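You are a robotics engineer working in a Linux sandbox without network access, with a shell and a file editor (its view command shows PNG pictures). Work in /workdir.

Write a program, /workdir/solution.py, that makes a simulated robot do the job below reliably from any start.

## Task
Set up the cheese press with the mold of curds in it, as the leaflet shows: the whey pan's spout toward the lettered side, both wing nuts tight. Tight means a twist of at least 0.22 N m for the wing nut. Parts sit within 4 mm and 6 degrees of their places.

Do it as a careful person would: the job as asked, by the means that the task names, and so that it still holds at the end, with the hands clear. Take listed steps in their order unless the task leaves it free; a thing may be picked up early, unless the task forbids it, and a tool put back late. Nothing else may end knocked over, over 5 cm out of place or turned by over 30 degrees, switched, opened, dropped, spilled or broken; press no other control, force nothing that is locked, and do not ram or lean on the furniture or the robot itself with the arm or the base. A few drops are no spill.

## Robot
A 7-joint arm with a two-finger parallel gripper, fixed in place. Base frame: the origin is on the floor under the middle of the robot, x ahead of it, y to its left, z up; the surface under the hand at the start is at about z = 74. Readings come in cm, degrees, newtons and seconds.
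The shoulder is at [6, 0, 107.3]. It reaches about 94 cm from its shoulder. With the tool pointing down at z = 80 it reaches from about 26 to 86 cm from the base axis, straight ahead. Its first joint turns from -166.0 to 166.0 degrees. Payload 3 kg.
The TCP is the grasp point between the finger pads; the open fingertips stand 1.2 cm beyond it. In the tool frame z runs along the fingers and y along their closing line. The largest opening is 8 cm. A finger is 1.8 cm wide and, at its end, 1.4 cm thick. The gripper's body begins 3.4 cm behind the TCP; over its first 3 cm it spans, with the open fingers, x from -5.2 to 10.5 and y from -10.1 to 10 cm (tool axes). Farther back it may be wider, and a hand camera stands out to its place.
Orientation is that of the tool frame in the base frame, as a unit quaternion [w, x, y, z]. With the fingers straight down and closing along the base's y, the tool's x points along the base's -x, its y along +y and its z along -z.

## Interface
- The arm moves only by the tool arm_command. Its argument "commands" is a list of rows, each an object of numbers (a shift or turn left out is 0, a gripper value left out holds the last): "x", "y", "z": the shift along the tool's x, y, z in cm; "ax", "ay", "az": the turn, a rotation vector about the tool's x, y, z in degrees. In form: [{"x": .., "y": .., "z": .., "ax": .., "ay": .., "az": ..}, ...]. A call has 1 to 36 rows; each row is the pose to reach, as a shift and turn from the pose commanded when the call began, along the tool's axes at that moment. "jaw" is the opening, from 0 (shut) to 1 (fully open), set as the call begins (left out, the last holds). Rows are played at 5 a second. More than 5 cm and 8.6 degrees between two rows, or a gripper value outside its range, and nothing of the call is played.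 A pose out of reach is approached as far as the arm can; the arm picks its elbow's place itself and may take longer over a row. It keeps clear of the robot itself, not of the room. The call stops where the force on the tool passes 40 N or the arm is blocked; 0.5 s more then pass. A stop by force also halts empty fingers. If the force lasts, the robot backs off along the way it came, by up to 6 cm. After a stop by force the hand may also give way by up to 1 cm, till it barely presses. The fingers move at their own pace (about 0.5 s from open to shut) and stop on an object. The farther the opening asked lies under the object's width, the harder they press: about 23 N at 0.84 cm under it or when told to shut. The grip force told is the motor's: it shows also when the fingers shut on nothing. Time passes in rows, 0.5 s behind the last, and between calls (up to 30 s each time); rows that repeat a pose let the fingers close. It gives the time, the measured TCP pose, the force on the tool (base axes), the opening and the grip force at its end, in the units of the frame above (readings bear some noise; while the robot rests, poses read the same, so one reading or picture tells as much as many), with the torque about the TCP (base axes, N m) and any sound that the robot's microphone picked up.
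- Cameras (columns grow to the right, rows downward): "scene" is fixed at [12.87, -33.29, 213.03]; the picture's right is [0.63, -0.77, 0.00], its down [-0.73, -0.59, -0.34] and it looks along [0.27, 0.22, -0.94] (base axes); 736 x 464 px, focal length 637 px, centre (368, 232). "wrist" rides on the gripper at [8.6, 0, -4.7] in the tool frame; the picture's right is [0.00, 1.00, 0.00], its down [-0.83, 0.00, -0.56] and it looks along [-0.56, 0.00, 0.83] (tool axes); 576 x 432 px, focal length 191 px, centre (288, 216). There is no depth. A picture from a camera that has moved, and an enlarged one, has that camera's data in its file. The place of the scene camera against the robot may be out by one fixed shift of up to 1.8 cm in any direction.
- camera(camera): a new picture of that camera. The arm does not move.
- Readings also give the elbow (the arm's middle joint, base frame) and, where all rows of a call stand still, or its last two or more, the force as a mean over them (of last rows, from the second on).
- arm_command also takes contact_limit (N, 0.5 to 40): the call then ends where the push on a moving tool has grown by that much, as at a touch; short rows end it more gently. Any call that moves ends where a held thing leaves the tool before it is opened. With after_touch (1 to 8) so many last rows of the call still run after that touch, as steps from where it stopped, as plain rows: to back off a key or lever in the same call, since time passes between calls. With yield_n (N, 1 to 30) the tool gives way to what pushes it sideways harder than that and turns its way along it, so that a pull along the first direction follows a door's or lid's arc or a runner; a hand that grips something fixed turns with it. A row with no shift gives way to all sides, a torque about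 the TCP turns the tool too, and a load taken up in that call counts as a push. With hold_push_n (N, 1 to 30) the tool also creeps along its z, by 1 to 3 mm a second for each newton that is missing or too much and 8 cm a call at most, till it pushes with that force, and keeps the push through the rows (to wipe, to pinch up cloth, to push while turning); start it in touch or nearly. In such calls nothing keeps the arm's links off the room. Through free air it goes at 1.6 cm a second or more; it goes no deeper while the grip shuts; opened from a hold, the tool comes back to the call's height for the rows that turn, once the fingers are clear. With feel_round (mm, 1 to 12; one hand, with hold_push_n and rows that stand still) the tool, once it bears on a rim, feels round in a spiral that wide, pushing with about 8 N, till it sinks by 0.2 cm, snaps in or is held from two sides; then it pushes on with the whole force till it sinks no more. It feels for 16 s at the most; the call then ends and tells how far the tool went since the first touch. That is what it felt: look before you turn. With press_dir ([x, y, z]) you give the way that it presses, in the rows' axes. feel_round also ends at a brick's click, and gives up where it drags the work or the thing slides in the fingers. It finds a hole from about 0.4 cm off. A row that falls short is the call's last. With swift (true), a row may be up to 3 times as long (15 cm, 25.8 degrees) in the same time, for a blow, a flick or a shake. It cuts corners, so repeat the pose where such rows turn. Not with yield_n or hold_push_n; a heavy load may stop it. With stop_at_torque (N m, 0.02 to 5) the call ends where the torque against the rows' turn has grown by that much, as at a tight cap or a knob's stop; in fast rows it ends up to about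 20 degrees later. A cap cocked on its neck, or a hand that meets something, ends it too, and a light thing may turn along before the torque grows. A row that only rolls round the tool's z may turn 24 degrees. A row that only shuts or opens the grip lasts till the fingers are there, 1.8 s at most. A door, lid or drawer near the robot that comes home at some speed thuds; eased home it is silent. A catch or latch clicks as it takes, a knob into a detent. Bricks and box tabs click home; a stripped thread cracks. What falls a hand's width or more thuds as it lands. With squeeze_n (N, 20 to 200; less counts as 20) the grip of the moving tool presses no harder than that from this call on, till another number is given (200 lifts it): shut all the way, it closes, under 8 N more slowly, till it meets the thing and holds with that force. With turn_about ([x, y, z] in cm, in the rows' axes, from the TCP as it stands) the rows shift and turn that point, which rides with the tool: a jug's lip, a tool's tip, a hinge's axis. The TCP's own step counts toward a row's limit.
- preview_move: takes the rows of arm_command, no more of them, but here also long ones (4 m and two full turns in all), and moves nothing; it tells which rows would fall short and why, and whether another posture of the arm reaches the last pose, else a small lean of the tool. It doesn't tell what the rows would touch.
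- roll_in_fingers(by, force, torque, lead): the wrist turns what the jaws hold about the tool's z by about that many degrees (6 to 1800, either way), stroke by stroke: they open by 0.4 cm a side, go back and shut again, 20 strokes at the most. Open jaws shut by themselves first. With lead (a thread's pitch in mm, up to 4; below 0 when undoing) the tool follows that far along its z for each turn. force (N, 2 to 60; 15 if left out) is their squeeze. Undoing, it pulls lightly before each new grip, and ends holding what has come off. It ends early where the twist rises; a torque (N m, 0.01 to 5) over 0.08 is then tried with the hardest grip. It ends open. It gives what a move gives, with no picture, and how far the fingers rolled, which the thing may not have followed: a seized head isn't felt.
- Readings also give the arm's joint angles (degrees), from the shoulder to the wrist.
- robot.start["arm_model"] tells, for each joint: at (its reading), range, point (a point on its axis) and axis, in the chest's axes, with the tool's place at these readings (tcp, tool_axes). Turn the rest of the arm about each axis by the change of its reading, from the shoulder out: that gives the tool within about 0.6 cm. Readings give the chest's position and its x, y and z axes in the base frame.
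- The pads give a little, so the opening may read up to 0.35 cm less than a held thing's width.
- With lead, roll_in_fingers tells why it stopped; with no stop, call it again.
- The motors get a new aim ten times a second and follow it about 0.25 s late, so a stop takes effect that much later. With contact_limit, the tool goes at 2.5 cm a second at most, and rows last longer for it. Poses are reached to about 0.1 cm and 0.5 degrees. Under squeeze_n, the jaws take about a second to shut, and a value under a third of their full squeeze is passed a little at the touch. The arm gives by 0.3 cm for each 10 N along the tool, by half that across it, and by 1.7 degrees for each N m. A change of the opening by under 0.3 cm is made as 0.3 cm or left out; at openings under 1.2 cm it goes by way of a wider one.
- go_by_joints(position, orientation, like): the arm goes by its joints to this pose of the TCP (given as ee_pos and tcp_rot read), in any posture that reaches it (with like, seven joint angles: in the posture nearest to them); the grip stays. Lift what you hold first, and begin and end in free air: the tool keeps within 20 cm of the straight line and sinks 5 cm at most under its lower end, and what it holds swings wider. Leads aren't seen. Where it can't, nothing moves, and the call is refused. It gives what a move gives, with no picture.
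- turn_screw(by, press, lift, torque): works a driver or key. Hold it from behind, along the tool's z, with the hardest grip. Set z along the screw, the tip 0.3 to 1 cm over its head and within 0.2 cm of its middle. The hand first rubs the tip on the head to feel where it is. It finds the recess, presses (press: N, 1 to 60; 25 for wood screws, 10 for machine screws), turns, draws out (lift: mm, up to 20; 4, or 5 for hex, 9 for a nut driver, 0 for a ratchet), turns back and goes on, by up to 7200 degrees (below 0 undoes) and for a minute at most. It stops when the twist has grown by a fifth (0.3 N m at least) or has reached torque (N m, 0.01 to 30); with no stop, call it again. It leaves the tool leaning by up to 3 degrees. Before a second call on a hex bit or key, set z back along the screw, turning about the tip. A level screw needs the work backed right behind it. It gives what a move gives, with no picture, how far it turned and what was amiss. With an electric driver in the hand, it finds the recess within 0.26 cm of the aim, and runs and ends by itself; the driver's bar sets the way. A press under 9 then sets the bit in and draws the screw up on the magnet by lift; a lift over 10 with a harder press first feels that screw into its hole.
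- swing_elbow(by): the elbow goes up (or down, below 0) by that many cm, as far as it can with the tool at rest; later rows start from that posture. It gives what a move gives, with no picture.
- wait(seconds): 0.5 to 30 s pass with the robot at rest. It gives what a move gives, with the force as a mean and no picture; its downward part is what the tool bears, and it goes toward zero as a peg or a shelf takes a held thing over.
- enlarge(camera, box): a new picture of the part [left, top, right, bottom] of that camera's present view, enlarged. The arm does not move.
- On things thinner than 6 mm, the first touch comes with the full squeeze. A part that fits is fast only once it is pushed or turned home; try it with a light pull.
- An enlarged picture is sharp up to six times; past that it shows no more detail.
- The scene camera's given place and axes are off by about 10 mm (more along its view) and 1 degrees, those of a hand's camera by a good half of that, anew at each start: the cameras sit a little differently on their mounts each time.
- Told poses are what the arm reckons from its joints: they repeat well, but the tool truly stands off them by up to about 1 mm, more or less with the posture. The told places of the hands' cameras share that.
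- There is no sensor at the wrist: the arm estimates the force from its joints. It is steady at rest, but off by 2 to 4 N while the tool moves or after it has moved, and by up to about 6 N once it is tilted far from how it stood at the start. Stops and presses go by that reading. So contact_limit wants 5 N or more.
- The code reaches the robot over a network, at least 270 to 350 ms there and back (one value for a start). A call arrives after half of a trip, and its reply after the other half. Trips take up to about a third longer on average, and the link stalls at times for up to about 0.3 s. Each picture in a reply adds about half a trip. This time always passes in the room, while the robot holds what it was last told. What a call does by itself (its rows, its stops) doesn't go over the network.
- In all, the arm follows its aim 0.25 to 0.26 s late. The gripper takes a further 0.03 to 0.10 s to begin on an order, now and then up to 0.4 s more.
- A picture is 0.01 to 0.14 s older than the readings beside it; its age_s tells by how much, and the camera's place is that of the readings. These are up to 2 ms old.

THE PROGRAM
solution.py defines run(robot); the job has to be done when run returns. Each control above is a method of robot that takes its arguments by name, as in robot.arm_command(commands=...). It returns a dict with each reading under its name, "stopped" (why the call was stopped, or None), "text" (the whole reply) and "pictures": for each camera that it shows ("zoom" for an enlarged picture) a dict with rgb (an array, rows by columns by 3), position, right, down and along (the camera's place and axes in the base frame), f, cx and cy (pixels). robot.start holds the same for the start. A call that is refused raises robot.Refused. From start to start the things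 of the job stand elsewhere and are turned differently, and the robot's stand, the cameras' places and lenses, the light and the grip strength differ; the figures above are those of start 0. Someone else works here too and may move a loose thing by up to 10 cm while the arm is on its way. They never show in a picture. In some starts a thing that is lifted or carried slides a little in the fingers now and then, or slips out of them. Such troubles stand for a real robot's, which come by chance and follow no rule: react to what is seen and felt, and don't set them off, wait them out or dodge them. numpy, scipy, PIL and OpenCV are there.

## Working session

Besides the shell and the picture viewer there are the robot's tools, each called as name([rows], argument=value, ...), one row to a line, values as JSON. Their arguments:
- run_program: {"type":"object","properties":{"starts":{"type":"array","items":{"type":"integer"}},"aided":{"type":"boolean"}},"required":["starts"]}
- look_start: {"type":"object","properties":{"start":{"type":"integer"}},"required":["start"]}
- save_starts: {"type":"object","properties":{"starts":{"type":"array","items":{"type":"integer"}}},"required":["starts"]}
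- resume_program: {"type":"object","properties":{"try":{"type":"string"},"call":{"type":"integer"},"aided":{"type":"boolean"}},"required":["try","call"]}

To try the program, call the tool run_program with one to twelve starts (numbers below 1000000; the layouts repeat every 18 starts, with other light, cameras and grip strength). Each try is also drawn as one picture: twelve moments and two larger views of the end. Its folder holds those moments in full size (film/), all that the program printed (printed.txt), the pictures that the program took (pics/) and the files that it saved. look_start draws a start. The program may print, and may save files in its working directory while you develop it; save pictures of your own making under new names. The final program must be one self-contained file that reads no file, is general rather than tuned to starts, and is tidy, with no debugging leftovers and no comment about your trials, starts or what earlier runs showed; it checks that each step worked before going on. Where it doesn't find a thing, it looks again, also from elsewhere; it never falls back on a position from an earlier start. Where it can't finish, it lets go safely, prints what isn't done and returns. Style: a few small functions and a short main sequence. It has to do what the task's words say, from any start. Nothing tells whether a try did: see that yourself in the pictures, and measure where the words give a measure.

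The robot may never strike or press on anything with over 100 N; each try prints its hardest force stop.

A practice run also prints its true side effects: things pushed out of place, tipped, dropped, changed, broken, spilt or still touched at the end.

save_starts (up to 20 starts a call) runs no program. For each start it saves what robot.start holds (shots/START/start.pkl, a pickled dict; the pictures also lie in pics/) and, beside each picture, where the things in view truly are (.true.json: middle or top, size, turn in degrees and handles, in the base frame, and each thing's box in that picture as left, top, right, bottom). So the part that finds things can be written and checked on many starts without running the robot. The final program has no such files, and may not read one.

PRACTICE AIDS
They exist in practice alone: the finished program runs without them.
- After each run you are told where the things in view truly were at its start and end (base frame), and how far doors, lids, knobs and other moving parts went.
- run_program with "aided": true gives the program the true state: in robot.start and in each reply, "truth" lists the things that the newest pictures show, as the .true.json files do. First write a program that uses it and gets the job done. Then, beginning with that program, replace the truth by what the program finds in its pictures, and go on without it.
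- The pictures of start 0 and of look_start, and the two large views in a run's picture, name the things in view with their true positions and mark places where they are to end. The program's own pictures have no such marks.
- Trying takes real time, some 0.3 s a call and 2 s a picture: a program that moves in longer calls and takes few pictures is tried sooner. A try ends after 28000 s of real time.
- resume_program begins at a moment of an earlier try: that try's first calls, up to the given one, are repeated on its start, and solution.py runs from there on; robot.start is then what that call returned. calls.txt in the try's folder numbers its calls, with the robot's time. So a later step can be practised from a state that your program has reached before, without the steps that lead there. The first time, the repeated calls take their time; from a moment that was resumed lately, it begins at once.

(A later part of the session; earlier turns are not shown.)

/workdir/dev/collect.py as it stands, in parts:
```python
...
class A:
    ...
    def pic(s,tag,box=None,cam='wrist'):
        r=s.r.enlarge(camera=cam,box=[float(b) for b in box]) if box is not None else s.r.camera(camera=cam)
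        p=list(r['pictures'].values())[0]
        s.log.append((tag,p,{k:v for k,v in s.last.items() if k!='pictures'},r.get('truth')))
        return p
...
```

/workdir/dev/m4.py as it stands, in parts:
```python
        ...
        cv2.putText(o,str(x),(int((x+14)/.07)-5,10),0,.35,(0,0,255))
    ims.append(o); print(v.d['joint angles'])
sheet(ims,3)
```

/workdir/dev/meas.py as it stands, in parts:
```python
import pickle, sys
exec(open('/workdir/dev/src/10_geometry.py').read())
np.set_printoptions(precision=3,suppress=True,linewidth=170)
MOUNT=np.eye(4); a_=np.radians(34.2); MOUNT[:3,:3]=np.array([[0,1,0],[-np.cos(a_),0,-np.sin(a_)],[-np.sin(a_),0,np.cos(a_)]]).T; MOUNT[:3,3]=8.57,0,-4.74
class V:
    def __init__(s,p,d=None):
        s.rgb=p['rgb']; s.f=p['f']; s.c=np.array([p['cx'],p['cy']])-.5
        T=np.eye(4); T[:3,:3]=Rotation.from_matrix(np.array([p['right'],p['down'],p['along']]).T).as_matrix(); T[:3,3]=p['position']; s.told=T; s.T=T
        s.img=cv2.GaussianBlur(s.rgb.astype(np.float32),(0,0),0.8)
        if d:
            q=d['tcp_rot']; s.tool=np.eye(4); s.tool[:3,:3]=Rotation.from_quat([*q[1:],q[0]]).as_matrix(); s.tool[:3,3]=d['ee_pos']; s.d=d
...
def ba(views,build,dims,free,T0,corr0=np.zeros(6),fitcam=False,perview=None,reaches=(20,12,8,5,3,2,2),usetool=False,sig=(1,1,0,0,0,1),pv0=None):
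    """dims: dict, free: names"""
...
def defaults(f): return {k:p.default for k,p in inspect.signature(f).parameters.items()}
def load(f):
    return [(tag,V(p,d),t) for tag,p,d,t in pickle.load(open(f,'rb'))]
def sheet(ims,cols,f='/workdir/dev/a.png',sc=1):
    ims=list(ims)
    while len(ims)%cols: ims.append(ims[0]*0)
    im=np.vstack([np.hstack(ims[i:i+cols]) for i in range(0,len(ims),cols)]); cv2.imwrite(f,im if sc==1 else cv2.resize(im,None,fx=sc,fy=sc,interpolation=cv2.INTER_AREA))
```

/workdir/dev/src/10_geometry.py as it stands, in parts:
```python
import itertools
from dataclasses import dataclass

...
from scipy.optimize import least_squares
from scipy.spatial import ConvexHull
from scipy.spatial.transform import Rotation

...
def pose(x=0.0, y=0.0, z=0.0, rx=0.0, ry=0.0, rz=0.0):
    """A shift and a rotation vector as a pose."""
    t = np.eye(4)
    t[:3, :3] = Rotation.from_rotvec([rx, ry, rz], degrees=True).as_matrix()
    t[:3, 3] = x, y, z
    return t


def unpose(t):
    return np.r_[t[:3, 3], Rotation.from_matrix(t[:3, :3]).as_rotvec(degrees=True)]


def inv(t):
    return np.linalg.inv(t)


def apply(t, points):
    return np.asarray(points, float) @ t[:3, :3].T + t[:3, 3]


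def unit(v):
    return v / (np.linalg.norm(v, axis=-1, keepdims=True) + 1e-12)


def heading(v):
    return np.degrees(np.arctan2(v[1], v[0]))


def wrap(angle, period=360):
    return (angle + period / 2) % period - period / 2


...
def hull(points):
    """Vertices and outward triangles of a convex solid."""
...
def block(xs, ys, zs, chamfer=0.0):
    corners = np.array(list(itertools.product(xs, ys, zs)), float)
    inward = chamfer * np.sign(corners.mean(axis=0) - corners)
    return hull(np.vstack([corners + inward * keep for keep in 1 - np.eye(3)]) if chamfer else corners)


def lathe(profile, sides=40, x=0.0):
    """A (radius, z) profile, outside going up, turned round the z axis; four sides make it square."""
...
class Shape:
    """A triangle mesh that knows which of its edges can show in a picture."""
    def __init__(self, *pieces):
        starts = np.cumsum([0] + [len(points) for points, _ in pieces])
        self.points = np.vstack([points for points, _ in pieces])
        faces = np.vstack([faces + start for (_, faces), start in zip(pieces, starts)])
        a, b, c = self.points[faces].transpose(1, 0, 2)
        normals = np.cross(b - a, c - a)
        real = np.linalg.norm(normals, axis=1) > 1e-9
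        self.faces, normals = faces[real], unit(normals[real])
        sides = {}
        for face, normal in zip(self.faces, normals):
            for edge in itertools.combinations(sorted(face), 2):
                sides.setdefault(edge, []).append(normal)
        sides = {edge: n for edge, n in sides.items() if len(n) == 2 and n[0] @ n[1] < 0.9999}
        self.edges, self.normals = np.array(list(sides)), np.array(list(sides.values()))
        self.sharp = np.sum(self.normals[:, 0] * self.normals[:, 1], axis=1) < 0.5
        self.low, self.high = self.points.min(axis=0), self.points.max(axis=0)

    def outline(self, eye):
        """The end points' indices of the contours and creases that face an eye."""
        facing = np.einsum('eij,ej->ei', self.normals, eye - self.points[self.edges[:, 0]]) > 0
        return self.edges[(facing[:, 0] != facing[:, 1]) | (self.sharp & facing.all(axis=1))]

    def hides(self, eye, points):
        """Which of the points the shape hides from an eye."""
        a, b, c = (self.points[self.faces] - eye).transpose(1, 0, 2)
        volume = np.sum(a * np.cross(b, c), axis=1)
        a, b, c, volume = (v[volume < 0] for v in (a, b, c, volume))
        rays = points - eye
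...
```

View /workdir/dev/a.png

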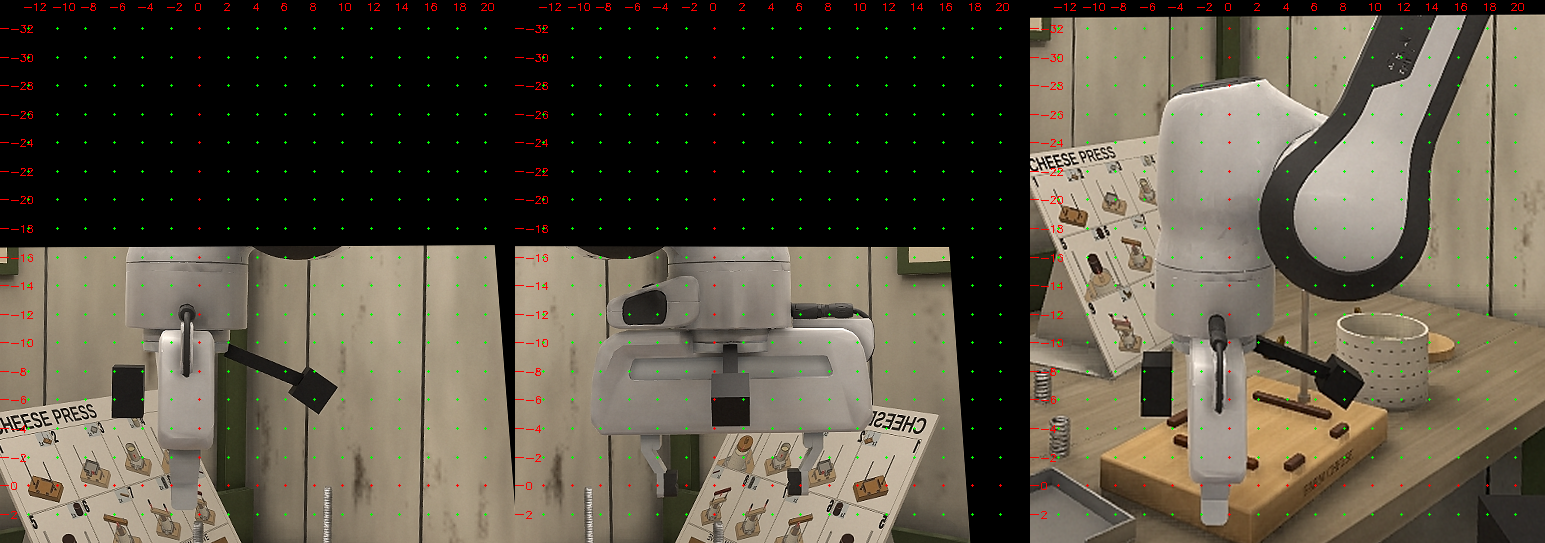

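```bash
cd /workdir/dev; cat > m3.py <<'E'
exec(open('/workdir/dev/meas.py').read())
L4=load('/workdir/runs/006_start4/log.pkl')+load('/workdir/runs/007_start4/log.pkl'); L3=load('/workdir/runs/008_start3/log.pkl')
Tp,c4,d=pickle.load(open('press2.pkl','rb'))[:3]
for L in (L4,L3):
  A=[];b=[];Rs=[]
  for t,v,_ in L:
    if t in('scene','hand'): continue
    R=v.tool[:3,:3]; A.append(np.c_[R,np.eye(3)]); b.append(v.told[:3,3]-v.tool[:3,3]); Rs.append(R.T@v.told[:3,:3])
  x=np.linalg.lstsq(np.vstack(A),np.concatenate(b),rcond=None)[0]; print(x,np.std((np.vstack(A)@x-np.concatenate(b)).reshape(-1,3),0))
  Rm=Rotation.from_matrix(Rs).mean(); print(Rm.as_matrix().T.ravel(),np.degrees(np.arctan2(-Rm.as_matrix()[0,2],Rm.as_matrix()[2,2])),(Rm.inv()*Rotation.from_matrix(Rs)).as_rotvec(degrees=True).std(0))
T,c3,_,_,_=ba([v for t,v,_ in L3 if t=='press'],press,d,[],pose(22.3,41.4,74,0,0,-37)@pose(0,-.25),fitcam=True,reaches=(16,12,8,5,3,2))
def fing(w=8,x1=.9,z1=1.2,z0=-.5,p=.9,q=1.4,r=.4,g=0):
    prof=[(s*x1,z0) for s in(-1,1)]+[(s*(x1-r+r*np.cos(a)),z1-r+r*np.sin(a)) for s in(-1,1) for a in np.radians([0,30,60,90])]
    return [hull([(x,s*(w/2+y),z) for x,z in prof for y in ys]) for s in(-1,1) for ys in((g,p),(p,q))]
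ims=[]
for L,c in((L4,c4),(L3,c3)):
  for v in [v for t,v,_ in L if t=='fing' and v.f<600 and 1<v.d['grip_width']]:
    v.told=MOUNT; v.img=255*(v.img/255)**.6; dd={**defaults(fing),'w':v.d['grip_width']}
    T,_,_,_,im=ba([v],fing,dd,['z0','p','q','r','g'],np.eye(4),c,sig=(1,1,1,0,0,0),reaches=(6,4,3,2,2)); ims+=im
sheet([np.uint8(255*(ims[k]/255)**.7)[100:] for k in (0,2,4,6)],2,sc=1.2)
E
python3 m3.py | grep -v med | cut -c1-150 | sed 's/cam.*//' | paste - -
```

```text
[ 8.577 -0.002 -4.716  0.055  0.085  0.035] [0.029 0.021 0.022]	[-0.001  1.    -0.    -0.827 -0.001 -0.562 -0.562 -0.     0.827] 34.227714585152675 [0.063 0.065 0.081]
[ 8.58  -0.005 -4.69  -0.109  0.024  0.08 ] [0.015 0.019 0.018]	[ 0.001  1.     0.001 -0.827  0.001 -0.562 -0.562 -0.     0.827] 34.159683515853416 [0.096 0.045 0.066]
pose [ 21.977  41.152  74.      0.      0.    -37.215] 	{}
pose [ 0.45   0.038 -0.235  0.     0.     0.   ] 	{'z0': -0.454, 'p': 0.652, 'q': 1.122, 'r': 0.535, 'g': -0.177}
pose [ 0.993  0.038 -0.699  0.     0.     0.   ] 	{'z0': -0.234, 'p': 0.529, 'q': 0.959, 'r': 0.429, 'g': -0.233}
pose [-0.171  0.043  0.108  0.     0.     0.   ] 	{'z0': -0.533, 'p': 0.979, 'q': 1.483, 'r': 0.347, 'g': 0.015}
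pose [ 0.501  0.038 -0.278  0.     0.     0.   ] 	{'z0': -0.439, 'p': 0.621, 'q': 1.086, 'r': 0.538, 'g': -0.205}
pose [ 0.493  0.003 -0.381  0.     0.     0.   ] 	{'z0': -0.384, 'p': 0.635, 'q': 1.094, 'r': 0.452, 'g': -0.188}
pose [ 1.006  0.01  -0.751  0.     0.     0.   ] 	{'z0': -0.232, 'p': 0.523, 'q': 0.956, 'r': 0.429, 'g': -0.24}
pose [ 1.923  0.024 -1.464  0.     0.     0.   ] 	{'z0': 0.091, 'p': 0.48, 'q': 0.86, 'r': 0.278, 'g': -0.233}
pose [ 0.512  0.006 -0.417  0.     0.     0.   ] 	{'z0': -0.36, 'p': 0.622, 'q': 1.08, 'r': 0.409, 'g': -0.198}
pose [-0.325 -0.006  0.161  0.     0.     0.   ] 	{'z0': -0.443, 'p': 1.067, 'q': 1.579, 'r': 0.406, 'g': 0.087}
pose [-0.255 -0.004  0.079  0.     0.     0.   ] 	{'z0': -0.539, 'p': 0.997, 'q': 1.509, 'r': 0.343, 'g': 0.028}
```

View /workdir/dev/a.png

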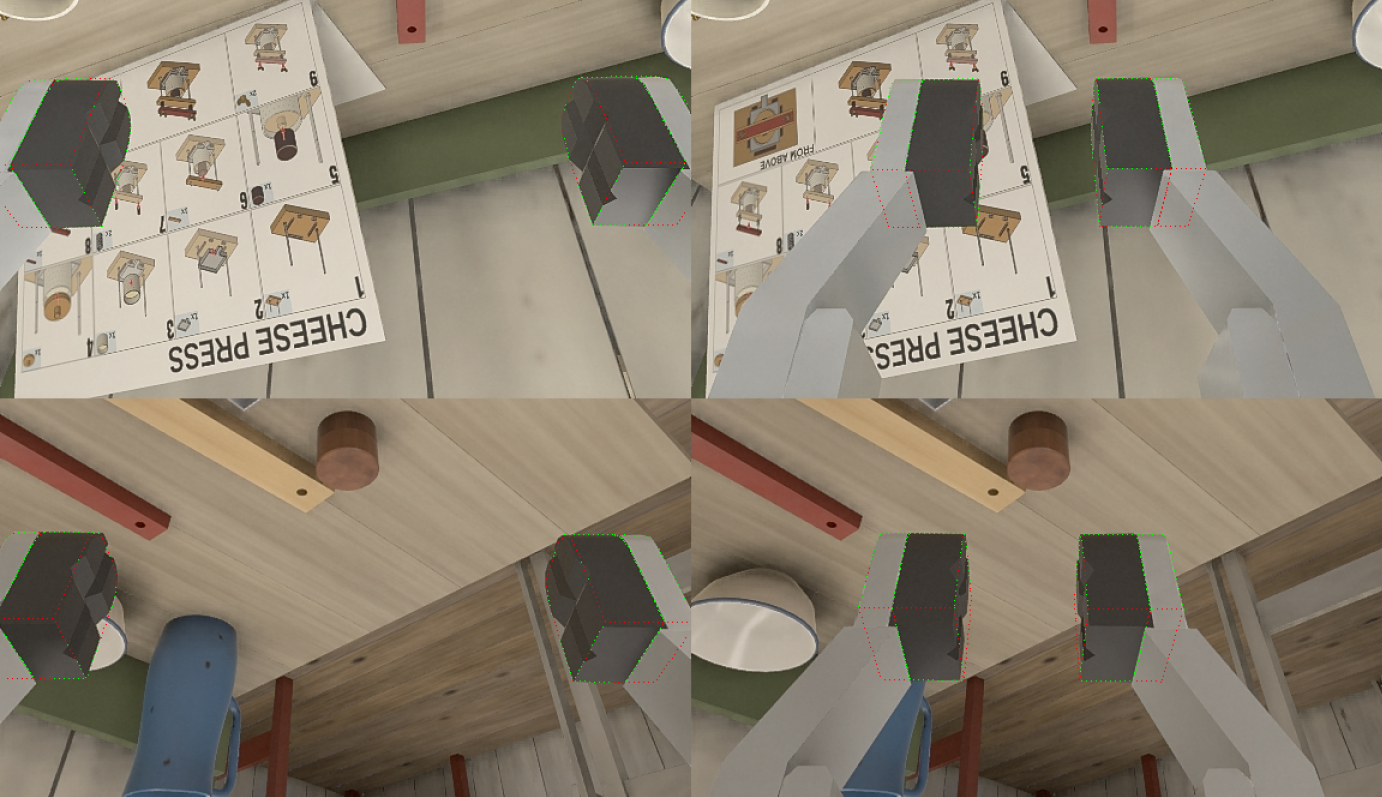

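```bash
cd /workdir/dev; python3 - <<'E'
s=open('src/10_geometry.py').read()
s=s.replace("from scipy.spatial import ConvexHull\n","from scipy.spatial import ConvexHull, cKDTree\n")
s=s.replace("        self.low, self.high = self.points.min(axis=0), self.points.max(axis=0)\n","""        self.low, self.high = self.points.min(axis=0), self.points.max(axis=0)

    @functools.cached_property
    def cloud(self):
        \"\"\"Points on the surface, about 0.6 cm apart.\"\"\"
        corners = self.points[self.faces]
        areas = np.linalg.norm(np.cross(corners[:, 1] - corners[:, 0], corners[:, 2] - corners[:, 0]), axis=1)
        random = np.random.default_rng(0)
        picks = random.choice(len(areas), int(8 * areas.sum()), p=areas / areas.sum())
        points = np.einsum('nk,nkj->nj', random.dirichlet([1, 1, 1], len(picks)), corners[picks])
        return points[np.unique(np.round(points / 0.6), axis=0, return_index=True)[1]]
""").replace("import itertools\n","import functools\nimport itertools\n")
open('src/10_geometry.py','w').write(s)
E
cat > src/20_parts.py <<'E'


# ---------------------------------------------------------------- the things of the job
# Each frame has its origin under the thing's middle. In the press's frame the rods stand on the
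# x axis, and the lettered side, the one with the two short cleats, faces -y, as the pan's spout does.

TABLE = 74.0
BOARD, ROD_X, ROD_TOP = 3.38, 9.5, 23.1
PITCH = 0.125


def press_shape():
    cleat = BOARD, BOARD + 0.83
    pieces = [block((-12.96, 12.96), (-7.98, 8.47), (0, BOARD), 0.21), block((-4.48, 4.48), (6.52, 7.47), cleat, 0.16)]
    for s in (-1, 1):
        pieces += [block((s * 6.33, s * 7.27), (-4.47, 4.47), cleat, 0.16),
                   block((s * 3.03, s * 5.47), (-7.28, -6.33), cleat, 0.16),
                   lathe([(0.755, BOARD), (0.755, 4.0), (0, 4.0)], 6, s * ROD_X),
                   lathe([(0.4, 4.0), (0.4, ROD_TOP - 0.2), (0.2, ROD_TOP), (0, ROD_TOP)], 20, s * ROD_X)]
    return Shape(*pieces)


def pan_shape():
    spout = -9.35, -6.05
    return Shape(lathe([(6.06, 0), (6.06, 1.97), (5.87, 1.97), (5.87, 0.2), (0, 0.2)], 4),
                 block((-1.35, 1.35), spout, (0, 0.2)), *[block((s * 1.17, s * 1.36), spout, (0, 1.2)) for s in (-1, 1)])


def bar_shape(width, height):
    holes = [lathe([(0.6, height), (0.52, height), (0.52, 0)], 24, s * ROD_X) for s in (-1, 1)]
    return Shape(block((-11.79, 11.79), (-width / 2, width / 2), (0, height)), *holes)


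def nut_shape():
    wing = [(0.7, 1.25), (1.45, 2.42), (2.15, 2.42), (2.4, 1.67), (2.0, 0.7), (0.9, 0.45)]
    wings = [hull([(s * x, y, z) for x, z in wing for y in (-0.17, 0.17)]) for s in (-1, 1)]
    return Shape(lathe([(0.43, 0), (1.11, 0), (0.8, 1.26), (0.43, 1.26), (0.43, 0)], 32), *wings)


def tool_pose(x, y, z, yaw=0.0, tilt=0.0, roll=0.0):
    """Fingers down, the camera's side toward yaw; a positive tilt raises the camera's side."""
    return pose(x, y, z, rz=yaw) @ pose(rx=180) @ pose(ry=tilt) @ pose(rx=roll)


@dataclass(eq=False)
class Grip:
    at: np.ndarray      # the tool in the part's frame
    width: float
    opening: float
    cost: float = 0.0
    seats: bool = True  # False: good only for bringing the part to a better place


def grips(width, opening, places, tilts=(0,), yaws=(0,), rolls=(0,), seats=True):
    return [Grip(tool_pose(*place, yaw, tilt, roll), width, opening,
                 0.1 * n + abs(tilt - tilts[0]) / 40 + abs(roll) / 20, seats)
            for (n, place), tilt, yaw, roll in itertools.product(enumerate(places), tilts, yaws, rolls)]


def bar_grips(width, height):
    """The tilt shows the camera one hole and keeps the camera over that hole's rod."""
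    return (grips(width, width + 2.0, [(x, 0, height) for x in (0.5, 1.5, 2.5)], (18, 26))
            + grips(width, width + 2.4, [(x, 0, height + 0.1) for x in (0, 2.5, -2.5, 5, -5)], (0, 20, -20, 35), seats=False)
            + grips(width, width + 2.4, [(x, 0, height + 0.6) for x in (0, 4, -4)], (0, 15), rolls=(-20, -12, 12, 20), seats=False))


@dataclass(eq=False)
class Kind:
    name: str
    shape: Shape
    period: int         # the least turn after which it looks the same; 0 if it is round
    grips: list
    entry: float        # how far over its seat its foot first meets something

    @property
    def turns(self):
        return np.arange(0, 360, self.period or 15)


PRESS = Kind('press', press_shape(), 360, [], 0)
PAN = Kind('whey pan', pan_shape(), 360,
           grips(0.2, 2.0, [(0, 6, 2.25), (2, 6, 2.25), (-2, 6, 2.25), (3.2, -6, 2.25), (-3.2, -6, 2.25)], (0, 12, -12), (0, 180))
           + grips(0.2, 2.0, [(6, 0, 2), (-6, 0, 2)], (0, 20), (90, 270), seats=False), 0.9)
MOLD = Kind('mold', Shape(lathe([(0, 0), (5.26, 0), (5.26, 8.17), (4.91, 8.17), (4.91, 5.4), (0, 5.4)], 64)), 0,
            grips(0.4, 2.6, [(0, 5.08, 7.6)], (0, 15, 30), (0, 180)), 1.9)
FOLLOWER = Kind('follower disc', Shape(lathe([(0, 0), (4.8, 0), (4.8, 1.48), (1.1, 1.48), (1.1, 3.1), (0.95, 3.28), (0, 3.28)], 64)), 0,
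                grips(2.2, 4.6, [(0, 0, 3.05)], (0, 12, -12, 24, 36)), 2.8)
PUSHER = Kind('pusher block', Shape(lathe([(0, 0), (2.7, 0), (2.7, 4.28), (2.59, 4.39), (0, 4.39)], 48)), 0,
              grips(5.4, 7.8, [(0, 0, 3.8)], (0, 12, -12, 24, -24, 36, 48)), 1.9)
PRESSURE_BAR = Kind('pressure bar', bar_shape(4.18, 1.78), 180, bar_grips(4.2, 1.7), 8.2)
SPRING = Kind('spring', Shape(lathe([(0.7, 0), (0.96, 0), (0.96, 3.3), (0.87, 3.4), (0.78, 3.4), (0.7, 3.3), (0.7, 0)], 24)), 0,
              grips(2.0, 4.0, [(0, 0, 3.5)], (0, 12, -12, 24, -24, 36)), 6.4)
TOP_BAR = Kind('top bar', bar_shape(3.0, 1.59), 180, bar_grips(3.0, 1.65), 3.0)
NUT = Kind('wing nut', nut_shape(), 180,
           grips(4.8, 6.8, [(0, 0, 2.0)], yaws=(90,))
           + grips(4.8, 6.8, [(0, 0, 2.0)], (15, -15, 30), (90,), seats=False)
           + grips(0.4, 2.4, [(1.7, 0, 2.3)], (0, 15, -15, 30), (0, 180), seats=False), 1.4)
LOOSE = {PAN: 1, MOLD: 1, FOLLOWER: 1, PUSHER: 1, PRESSURE_BAR: 1, SPRING: 2, TOP_BAR: 1, NUT: 2}

# The leaflet's steps: each part, and its place along the rods' line and over the table.
STEPS = [(PAN, 0, BOARD), (MOLD, 0, 3.58), (FOLLOWER, 0, 8.98), (PUSHER, 0, 10.46), (PRESSURE_BAR, 0, 14.85),
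         (SPRING, -ROD_X, 16.63), (SPRING, ROD_X, 16.63), (TOP_BAR, 0, 20.03), (NUT, -ROD_X, 21.62), (NUT, ROD_X, 21.62)]


@dataclass(eq=False)
class Thing:
    kind: Kind
    at: np.ndarray
    seated: bool = False


@functools.cache
def hand_shape(opening):
    """The hand as its camera sees it, a little oversize."""
    pieces = [block((-2.1, 2.1), (-10, 10), (-11, -3.4))]
    for s in (-1, 1):
        def corners(profile):
            return [(x, s * (opening / 2 + y), z) for x in (-1.05, 1.05) for y, z in profile]
        pieces += [hull(corners([(-0.05, 1.25), (1.5, 1.25), (1.5, -0.6), (-0.05, -0.6)])),
                   hull(corners([(0.7, -0.4), (1.7, -0.4), (2.9, -2.2), (2.9, -3.5), (1.2, -3.5), (1.2, -2.0)]))]
    return Shape(*pieces)
E
cat > src/30_vision.py <<'E'


# ---------------------------------------------------------------- fitting shapes to pictures

CAMERA = pose(8.58, 0, -4.7, ry=-34.2) @ pose(rz=90)
LEVEL = np.array([1.0, 1.0, 0, 0, 0, 1.0])


class View:
    """A picture of the hand's camera; `at` is the camera's pose once its mount's error is taken out."""

    def __init__(self, picture, mount, opening):
        self.rgb, self.f = picture['rgb'], picture['f']
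        self.centre = np.array([picture['cx'], picture['cy']]) - 0.5
        self.size = np.array(self.rgb.shape[1::-1])
        self.told = pose(*picture['position'])
        axes = np.array([picture['right'], picture['down'], picture['along']]).T
        self.told[:3, :3] = Rotation.from_matrix(axes).as_matrix()
        self.at, self.tool = self.told @ mount, self.told @ inv(CAMERA)
        self.hand = hand_shape(round(opening, 1))
        self.image = cv2.GaussianBlur(np.sqrt(self.rgb.astype(np.float32) + 10), (0, 0), 0.8)

    def project(self, points):
        return self.f * points[..., :2] / np.maximum(points[..., 2:], 0.1) + self.centre

    def pixels(self, points):
        return self.project(apply(inv(self.at), points))

    def shows(self, pixels, border=3):
        return ((pixels > border) & (pixels < self.size - 1 - border)).all(axis=-1)

    def scale(self, point):
        """Pixels per cm at a point."""
        return self.f / max(apply(inv(self.at), point)[2], 3)

    def edges(self, shape, at, others=(), count=400):
        """Points along the shape's visible edges, and the edges' directions, in the shape's frame."""
        eye, to_camera = self.at[:3, 3], inv(self.at) @ at
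        ends = shape.points[shape.outline(apply(inv(at), eye))]
        lengths = np.linalg.norm(ends[:, 1] - ends[:, 0], axis=1)
        marks = (np.arange(3 * count) + 0.5) * lengths.sum() / (3 * count)
        k = np.searchsorted(np.cumsum(lengths), marks)
        along = unit(ends[k, 1] - ends[k, 0])
        points = ends[k, 1] - along * (np.cumsum(lengths)[k] - marks)[:, None]
        seen = self.shows(self.project(apply(to_camera, points)))
        points, along = points[seen], along[seen]
        pixels = self.project(apply(to_camera, points))
        apart = np.unique(np.round(pixels / 2), axis=0, return_index=True)[1]
        apart = np.sort(apart)[::max(1, round(len(apart) / count))]
        points, along = points[apart], along[apart]
        for cover, cover_at in [(shape, at), (self.hand, self.tool), *others]:
            seen = ~cover.hides(apply(inv(cover_at), eye), apply(inv(cover_at) @ at, points))
            points, along = points[seen], along[seen]
        return points, along

    def lines(self, points, along, at):
        """The pixels of edge points and the edges' normals there."""
        pixels = self.pixels(apply(at, points))
        return pixels, unit(self.pixels(apply(at, points + 0.02 * along)) - pixels)[:, ::-1] * [1, -1]

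    def nearest_edges(self, pixels, normals, reach):
        """How far along each normal the picture has an edge, and how strong that is (0 to 1)."""
        steps = np.arange(-reach - 1.5, reach + 1.6, 0.5)
        line = pixels[:, None] + steps[:, None] * normals[:, None]
        aside = (normals[:, ::-1] * [1.5, -1.5])[:, None]
        profile = sum(sample(self.image, line + k * aside, cv2.INTER_CUBIC) for k in (-1, 0, 1)) / 3
        slope = np.linalg.norm(profile[:, 2:] - profile[:, :-2], axis=2)
        left, middle, right, steps = slope[:, :-2], slope[:, 1:-1], slope[:, 2:], steps[2:-2]
        peaks = np.where((middle >= left) & (middle >= right), middle, 0)
        best = np.arange(len(pixels)), (peaks * np.exp(-(steps / reach) ** 2)).argmax(axis=1)
        bend = np.minimum(left[best] - 2 * middle[best] + right[best], -1e-6)
        offsets = steps[best[1]] + np.clip(0.25 * (left[best] - right[best]) / bend, -0.25, 0.25)
        return offsets, np.clip((peaks[best] - 0.15) / 0.45, 0, 1)

    def edge_field(self, blur):
        """The edges' directions as doubled angles, so that both signs of contrast count alike."""
        gx, gy = (cv2.Sobel(self.image, cv2.CV_32F, *order, scale=1 / 8) for order in ((1, 0), (0, 1)))
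        field = np.dstack([(gx * gx - gy * gy).sum(axis=2), (2 * gx * gy).sum(axis=2)])
        field /= (gx * gx + gy * gy).sum(axis=2, keepdims=True) + 0.1
        return cv2.GaussianBlur(field, (0, 0), blur) * max(blur, 1.5)


def sample(image, pixels, method=cv2.INTER_LINEAR):
    return cv2.remap(image, pixels.astype(np.float32), None, method, borderMode=cv2.BORDER_REPLICATE)


def search(shape, at, views, ranges, step, others=(), pivot=None):
    """The best pose on a grid of shifts (cm) and turns (degrees) in the pivot's frame."""
    pivot = at if pivot is None else pivot
    arm = np.linalg.norm(apply(inv(pivot) @ at, shape.cloud)[:, :2], axis=1).max()
    steps = [step] * 3 + [np.degrees(step / arm)] * 3
    axes = [np.linspace(-r, r, 2 * int(np.ceil(r / s)) + 1) for r, s in zip(ranges, steps)]
    grid = np.array(list(itertools.product(*axes)))
    turns, scores = Rotation.from_rotvec(grid[:, 3:], degrees=True).as_matrix(), np.zeros(len(grid))
    for view in views:
        points, along = view.edges(shape, at, others, 160)
        if len(points) < 10:
            continue
        field = view.edge_field(max(0.8, 0.55 * step * view.scale(at[:3, 3])))
        ends = apply(inv(pivot) @ at, [points, points + 0.05 * along])
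        for chunk in np.array_split(np.arange(len(grid)), len(grid) // 1000 + 1):
            moved = ends[:, None] @ turns[chunk].transpose(0, 2, 1) + grid[chunk, None, :3]
            first, second = view.project(apply(inv(view.at) @ pivot, moved))
            tx, ty = np.moveaxis(unit(second - first), -1, 0)
            found = sample(field, first) * view.shows(first)[..., None]
            scores[chunk] += np.mean(found[..., 0] * (ty * ty - tx * tx) - found[..., 1] * 2 * tx * ty, axis=1)
    return pivot @ pose(*grid[scores.argmax()]) @ inv(pivot) @ at


def fit(shape, at, views, spread=LEVEL, reach=0.3, others=(), pivot=None, mount=None):
    """Pulls the shape's edges onto the pictures' edges. Gives its pose and the share of edges found.

    spread tells how far the pose may be off, in the pivot's frame. With mount, the camera's mount
    error is fitted along with it, and that matrix and the views are updated.
    """
    pivot = at if pivot is None else pivot
    spread = np.r_[spread, np.repeat([1.0, 1.0], 3) * (mount is not None)]
    free, x, start = spread > 0, np.zeros(12), np.eye(4) if mount is None else mount.copy()

    def arrange(values):
        x[free] = values
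        if mount is not None:
            mount[:] = start @ pose(*x[6:])
            for view in views:
                view.at = view.told @ mount
        return pivot @ pose(*x[:6]) @ inv(pivot) @ at

    def misfit(values):
        now = arrange(values)
        errors = np.concatenate([weight * np.sum((view.pixels(apply(now, points)) - pixels) * normals, axis=1) / span
                                 for view, points, pixels, normals, weight, span in matches])
        return np.r_[np.sign(errors) * np.sqrt(np.log1p(9 * errors ** 2)), values / spread[free]]

    for share in (1, 0.7, 0.45, 0.3, 0.2, 0.12):
        now, matches, found = arrange(x[free]), [], []
        for view in views:
            points, along = view.edges(shape, now, others)
            if len(points) < 10:
                continue
            scale = view.scale(apply(now, points.mean(axis=0)))
            span = max(2.0, share * reach * scale)
            pixels, normals = view.lines(points, along, now)
            offsets, strength = view.nearest_edges(pixels, normals, span)
            matches.append((view, points, pixels + offsets[:, None] * normals, normals, np.sqrt(strength), span))
            found.append(strength * (np.abs(offsets) < max(1.0, 0.04 * scale)))
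        if not matches:
            return at, 0.0
        now = arrange(least_squares(misfit, x[free], method='lm', x_scale=spread[free], max_nfev=5 * (free.sum() + 1)).x)
    return now, float(np.concatenate(found).mean())


def locate(kind, at, views, shift, turn=0.0, others=()):
    """The pose of a level thing that lies within shift (cm) and turn (degrees) of a guess."""
    turn, step = turn * bool(kind.period), max(shift / 7, 0.1)
    at = search(kind.shape, at, views, [shift, shift, 0, 0, 0, turn], step, others)
    if step > 0.15:
        at = search(kind.shape, at, views, [2 * step, 2 * step, 0, 0, 0, min(turn, 20 * step)], max(step / 3, 0.1), others)
    return fit(kind.shape, at, views, [1, 1, 0, 0, 0, 5 * bool(kind.period)], 0.15, others)
E
cat > src/50_arm.py <<'E'


# ---------------------------------------------------------------- the arm


class Trouble(Exception):
    """A step did not work out."""


class Arm:
    """Moves the tool in the base frame and takes pictures; `at` is where the tool is believed to be."""

    def __init__(self, robot):
        self.robot, self.mount, self.bias, self.load = robot, np.eye(4), np.zeros(3), None
        self.lens = robot.start['pictures']['wrist']
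        self.take(robot.start)
        self.first = self.view(self.lens)

    def take(self, reading, aim=None):
        """Readings are noisy, so the aim counts as reached unless they clearly differ from it."""
        self.reading = reading
        w, x, y, z = reading['tcp_rot']
        self.at = pose(*(reading['ee_pos'] + self.bias))
        self.at[:3, :3] = Rotation.from_quat([x, y, z, w]).as_matrix()
        if aim is not None and not reading['stopped'] and near(self.at, aim, 0.25, 1.2):
            self.at = aim
        return reading['stopped']

    @property
    def width(self):
        return self.reading['grip_width']

    @property
    def joints(self):
        return np.array(self.reading['joint angles'])

    def view(self, picture):
        view = View(picture, self.mount, self.width)
        self.bias += 0.3 * (view.tool[:3, 3] - self.reading['ee_pos'] - self.bias)
        self.at = view.tool
        return view

    def look(self, points=None, margin=1.0):
        """A picture, enlarged so that it holds the points and a margin (cm) round them."""
        if points is not None:
            size = np.array(self.lens['rgb'].shape[1::-1])
            points = apply(inv(self.at @ CAMERA @ self.mount), points)
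            depth = np.maximum(points[:, 2:], 1.0)
            pixels = self.lens['f'] * points[:, :2] / depth + size / 2
            slack = self.lens['f'] * margin / depth
            low, high = np.clip((pixels - slack).min(axis=0), 0, size), np.clip((pixels + slack).max(axis=0), 0, size)
            half = size / 2 * max(1 / 6, ((high - low) / size).max())
            middle = np.clip((low + high) / 2, half, size - half)
            if half[0] < 0.47 * size[0]:
                box = np.r_[middle - half, middle + half].round().tolist()
                return self.view(self.robot.enlarge(camera='wrist', box=box)['pictures']['zoom'])
        return self.view(self.robot.camera(camera='wrist')['pictures']['wrist'])

    def play(self, steps, **options):
        rows = [dict(zip(('x', 'y', 'z', 'ax', 'ay', 'az'), map(float, step))) for step in steps]
        return self.take(self.robot.arm_command(commands=rows, **options), self.at @ pose(*steps[-1]))

    def move(self, goal, speed=14.0, **options):
        """A straight move that starts and ends softly (speed in cm/s). Gives why it stopped, if it did."""
        step = unpose(inv(self.at) @ goal)
        rows = np.ceil(max(np.linalg.norm(step[:3]) * 5 / speed, np.linalg.norm(step[3:]) / 5, 1))
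        share = np.arange(1, min(rows, 36) + 1) / min(rows, 36)
        if 'contact_limit' not in options:
            share = 3 * share ** 2 - 2 * share ** 3
        return self.play(np.outer(share, step), **options)

    def go(self, goal, speed=14.0):
        """A move through free air."""
        if self.move(goal, speed) or not near(self.at, goal, 1.0, 4.0):
            raise Trouble(f'the arm did not arrive ({self.reading["stopped"] or "out of reach"})')

    def swing(self, goal, joints):
        """A move by the joints, into a given posture."""
        x, y, z, w = Rotation.from_matrix(goal[:3, :3]).as_quat().tolist()
        try:
            reading = self.robot.go_by_joints(position=(goal[:3, 3] - self.bias).tolist(), orientation=[w, x, y, z],
                                              like=joints.tolist())
        except self.robot.Refused as refusal:
            raise Trouble(f'the arm cannot go there ({refusal})') from None
        if self.take(reading, goal) or not near(self.at, goal, 1.0, 4.0):
            raise Trouble(f'the arm did not arrive ({reading["stopped"]})')

    def fingers(self, opening):
        for _ in range(3):
            self.play(np.zeros((2, 6)), jaw=float(np.clip(opening / 8, 0, 1)))
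            if abs(self.width - opening) < 0.4 or self.reading['finger_force'] > 8:
                break


def near(a, b, shift, turn):
    step = unpose(inv(a) @ b)
    return np.linalg.norm(step[:3]) < shift and np.linalg.norm(step[3:]) < turn


def raised(at, by):
    return pose(z=by) @ at


def balls(xs, ys, zs, radius, margin):
    """Rows of (x, y, z, radius, wanted margin) that line a box."""
    axes = [np.linspace(min(v) + radius, max(v) - radius, int(np.ceil((np.ptp(v) - 2 * radius) / (1.4 * radius))) + 1)
            for v in (xs, ys, zs)]
    return [(*p, radius, margin) for p in itertools.product(*axes) if any(v in (a[0], a[-1]) for v, a in zip(p, axes))]


@functools.cache
def hand_balls(opening):
    rows = (balls((-2.1, 2.1), (-10.1, 10.1), (-10.5, -3.4), 1.2, 1.0) + balls((-5.2, -2.4), (-1.6, 1.6), (-8.6, -4.7), 0.8, 1.0)
            + balls((-3, 3), (-9.5, 9.5), (-14.5, -10.5), 1.8, 1.2)
            + [(3 * np.cos(a), 3 * np.sin(a), z, 1.5, 1.2) for a in np.arange(12) * np.pi / 6 for z in (-11.8, -14)]
            + [(9.0, y, -6.7, 1.65, 1.0) for y in (-0.4, 0.4)] + [(x, 0, 0.4 * x - 10.7, 0.9, 1.0) for x in (3, 4.2, 5.4, 6.6)])
    for s in (-1, 1):
        inner = opening / 2
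        rows += balls((-0.9, 0.9), (s * inner, s * (inner + 1.4)), (-0.5, 1.2), 0.45, 0.2)
        rows += [(x, s * (inner + y), z, 0.7, 0.4) for x in (-0.3, 0.3) for y, z in ((1.5, -1.2), (2.1, -2.1), (2.1, -3))]
    return np.array(rows)


class Chain:
    """The arm's kinematics, worked out for many postures at once."""

    def __init__(self, start):
        model = start['arm_model']
        self.zero, self.limits = np.array(model['at']), np.array(model['range'])
        self.points, self.axes = np.array(model['point']) + start['chest position'], unit(np.array(model['axis']))
        self.tool = pose(*np.add(model['tcp'], start['chest position']))
        self.tool[:3, :3] = Rotation.from_matrix(np.array(model['tool_axes']).T).as_matrix()
        wrist, ahead, left = self.points[5], self.axes[4], self.axes[5]
        forearm = [(0, 0, 5), (0, 4.5, 5), (0, 8.5, 5), (5, 9, 4), (10, 9, 4), (14, 8, 4.2), (18, 5, 5.5), (23, 1, 6), (30, 0, 6)]
        head = [apply(self.tool, (0, 0, z)) for z in (-17, -21, -25)]
        self.balls = ([(4, wrist - back * ahead + side * left, r) for back, side, r in forearm]
                      + [(5, p, 4.8) for p in head + [(head[1] + wrist) / 2]])

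    def links(self, joints):
        """For each posture and joint, how the link behind that joint has moved from the model's posture."""
        moves = np.tile(np.eye(4), (len(joints), 7, 1, 1))
        turns = Rotation.from_rotvec(((joints - self.zero)[..., None] * self.axes).reshape(-1, 3), degrees=True)
        moves[..., :3, :3] = turns.as_matrix().reshape(-1, 7, 3, 3)
        moves[..., :3, 3] = self.points - np.einsum('nkij,kj->nki', moves[..., :3, :3], self.points)
        for k in range(1, 7):
            moves[:, k] = moves[:, k - 1] @ moves[:, k]
        return moves

    def solve(self, goals, elbows):
        """Joint angles for tool poses, with the elbow so far (cm) to the left, and their margins to the limits."""
        azimuth = np.arctan2(*(goals[:, :2, 3] - self.points[0, :2]).T[::-1])
        left = np.c_[-np.sin(azimuth), np.cos(azimuth), 0 * azimuth]
        joints = np.tile([0.0, 20, 0, 105, 0, 55, 0], (len(goals), 1))
        joints[:, 0] = np.degrees(azimuth)
        joints[:, 6] = joints[:, 0] - heading(goals[:, :2, 0].T) + 180
        for _ in range(25):
            moves = self.links(joints)
            axes = np.einsum('nkij,kj->nki', moves[..., :3, :3], self.axes)
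            points = np.einsum('nkij,kj->nki', moves[..., :3, :3], self.points) + moves[..., :3, 3]
            tools, elbow = moves[:, 6] @ self.tool, points[:, 3]
            turn = Rotation.from_matrix(goals[:, :3, :3] @ tools[:, :3, :3].transpose(0, 2, 1)).as_rotvec()
            error = np.c_[goals[:, :3, 3] - tools[:, :3, 3], 30 * turn,
                          0.5 * (elbows - np.sum((elbow - self.points[0]) * left, axis=1))]
            aside = 0.5 * np.sum(np.cross(axes, elbow[:, None] - points) * left[:, None], axis=2) * (np.arange(7) < 3)
            slopes = np.dstack([np.cross(axes, tools[:, None, :3, 3] - points), 30 * axes, aside])
            step = np.degrees(np.linalg.solve(slopes @ slopes.transpose(0, 2, 1) + 0.5 * np.eye(7), slopes @ error[..., None]))[..., 0]
            joints += step / np.maximum(1, np.abs(step).max(axis=1, keepdims=True) / 20)
            joints[:, 3] = np.maximum(joints[:, 3], 34)
        joints[:, 6] = wrap(joints[:, 6] - self.limits[6].mean()) + self.limits[6].mean()
        margin = np.minimum(joints - self.limits[:, 0], self.limits[:, 1] - joints).min(axis=1)
        return joints, np.where(np.linalg.norm(error, axis=1) < 0.3, margin, -1)

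    def room(self, joints, obstacles):
        """The forearm's and wrist's distance from the obstacles, in wanted margins."""
        moves = self.links(joints)
        gaps = [obstacles.query(moves[:, k, :3, :3] @ p + moves[:, k, :3, 3], distance_upper_bound=12)[0] - r
                for k, p, r in self.balls]
        return np.min(gaps, axis=0) / 2.0


def hand_room(tools, opening, obstacles):
    """The hand's distance from the obstacles and the table, in wanted margins, at these poses and over them."""
    rows = hand_balls(opening)
    centres = rows[:, :3] @ tools[:, :3, :3].transpose(0, 2, 1) + tools[:, None, :3, 3]
    gaps = np.min([obstacles.query(centres + [0, 0, up], distance_upper_bound=4)[0] for up in (0, 3, 7)], axis=0)
    return ((np.minimum(gaps, centres[..., 2] - TABLE) - rows[:, 3]) / rows[:, 4]).min(axis=1)


@dataclass
class Stance:
    at: np.ndarray
    elbow: float
    joints: np.ndarray
    cost: float


def best_stance(chain, tools, opening, obstacles):
    """Of several tool poses the one that the arm takes with most room; its cost is infinite if none will do."""
    tools, elbows = np.array(tools), np.array([0.0, -9, 9, -18, 18])
    rooms = np.repeat(hand_room(tools, opening, obstacles), len(elbows))
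    tools, elbows = np.repeat(tools, len(elbows), axis=0), np.tile(elbows, len(tools))
    joints, margin = chain.solve(tools, elbows)
    rooms = np.c_[rooms, chain.room(joints, obstacles)]
    costs = (3 * np.sum(np.maximum(1.6 - rooms, 0) ** 2, axis=1) + np.abs(elbows) / 30 + np.maximum(1 - margin / 30, 0) ** 2
             + np.abs(joints[:, 6] + 20) / 400 + np.maximum(1 - (joints[:, 3] - 34) / 20, 0) ** 2)
    costs[(rooms.min(axis=1) < 0.3) | (margin < 4)] = np.inf
    k = costs.argmin()
    return Stance(tools[k], elbows[k], joints[k], costs[k])
E
python3 - <<'E'
import pickle,time
exec(''.join(open('/workdir/dev/src/'+f).read() for f in ['10_geometry.py','20_parts.py','30_vision.py','50_arm.py']))
np.set_printoptions(precision=3,suppress=True,linewidth=170)
print(CAMERA)
st=pickle.load(open('/workdir/shots/4/start.pkl','rb')); ch=Chain(st)
L=pickle.load(open('/workdir/runs/007_start4/log.pkl','rb'))
for tag,p,d,t in L[3:60:12]:
    v=View(p,np.eye(4),8); print(unpose(inv(v.tool)@ch.links(np.array([d['joint angles']]))[0,6]@ch.tool), ch.solve(v.tool[None],np.zeros(1)),d['joint angles'])
P=pose(36.7,32.9,74,rz=-44.5); ob=cKDTree(apply(P,PRESS.shape.cloud)); print(len(PRESS.shape.cloud),len(hand_balls(2)))
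for kind,x,z in STEPS:
    t=time.time(); r=[]
    for g in kind.grips:
        if g.seats: s=best_stance(ch,[P@pose(x,0,z,rz=a)@g.at for a in kind.turns],g.opening,ob); r.append(round(s.cost,1))
    print(kind.name,np.array(r),round(time.time()-t,1))
vs=[View(p,np.eye(4),8) for tag,p,d,t in L if tag=='press'][::2]; m=np.eye(4); t=time.time()
at,q=locate(PRESS,pose(37.5,32,74,rz=-41),vs[:1],2.5,8); print(unpose(at),q,time.time()-t)
for r in (1,.4):
  at,q=fit(PRESS.shape,at,vs,[1,1,.1,0,0,2],r,mount=m); print(unpose(at),unpose(m),q,time.time()-t)
E
```

```text
[[ 0.    -0.827 -0.562  8.58 ]
 [ 1.     0.     0.     0.   ]
 [ 0.    -0.562  0.827 -4.7  ]
 [ 0.     0.     0.     1.   ]]
[ 0.091 -0.022  0.061  0.045  0.075 -0.047] (array([[ 46.946, -15.59 ,   0.025, 137.246,  -0.016,  58.492,  -0.122]]), array([36.754])) [43.4, -15.7, 3.4, 137.4, 1.0, 58.5, -1.0]
[-0.002  0.119  0.116 -0.035  0.029 -0.087] (array([[ 60.616, -13.517,  -0.734, 132.872, -26.446,  68.862, -65.378]]), array([41.128])) [38.3, -14.7, 20.2, 133.6, -21.4, 66.7, -69.5]
[-0.131 -0.049  0.032 -0.009 -0.043  0.037] (array([[ 23.293,   3.268,  -0.069, 117.662,  -0.059,  58.978,  90.166]]), array([28.834])) [23.3, 3.2, -0.2, 117.8, -0.1, 58.9, 90.1]
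[ 0.046 -0.065  0.004 -0.069  0.055  0.01 ] (array([[69.884, 23.106, -0.153, 89.774,  0.283, 67.288, 90.03 ]]), array([28.97])) [88.0, 24.4, -22.0, 89.9, 9.9, 67.7, 84.4]
[ 0.018 -0.103  0.111  0.021  0.044  0.024] (array([[51.927, 32.163, -0.201, 75.728,  0.391, 72.113, 89.866]]), array([29.134])) [66.3, 33.4, -20.0, 76.0, 11.7, 72.6, 84.1]
3616 268
whey pan [2.4 inf 1.1 2.6 2.7 inf inf inf 1.9 1.8 1.9 inf 0.8 inf 1.8 3.9 3.8 inf 0.4 0.4 0.2 inf inf 0.8 0.3 0.5 7.6 0.3 0.4 8.2] 0.3
mold [0.2 0.2 0.  0.1 0.  0.1] 0.3
follower disc [0.  0.1 0.2 inf 3.7] 0.3
pusher block [0.  0.  0.2 1.3 1.6 3.7 0.3] 0.4
pressure bar [0.1 0.1 0.2 0.1 1.1 0.1] 0.1
spring [3.1 2.6 2.7 1.7 1.8 0.4] 0.2
spring [2.9 2.5 2.6 1.7 1.8 0.4] 0.2
top bar [0.1 0.1 0.1 0.1 0.1 0.1] 0.1
wing nut [0.1] 0.0
wing nut [0.] 0.0
[ 36.741  33.174  74.      0.      0.    -44.118] 0.903564453125 0.3644068241119385
[ 36.688  32.929  73.955   0.      0.    -44.489] [-0.006 -0.181 -0.185 -0.055 -0.296  0.361] 0.9348942637443542 0.8441250324249268
[ 36.688  32.929  73.954   0.      0.    -44.493] [-0.004 -0.18  -0.185 -0.054 -0.3    0.364] 0.9369639158248901 1.2579317092895508
```

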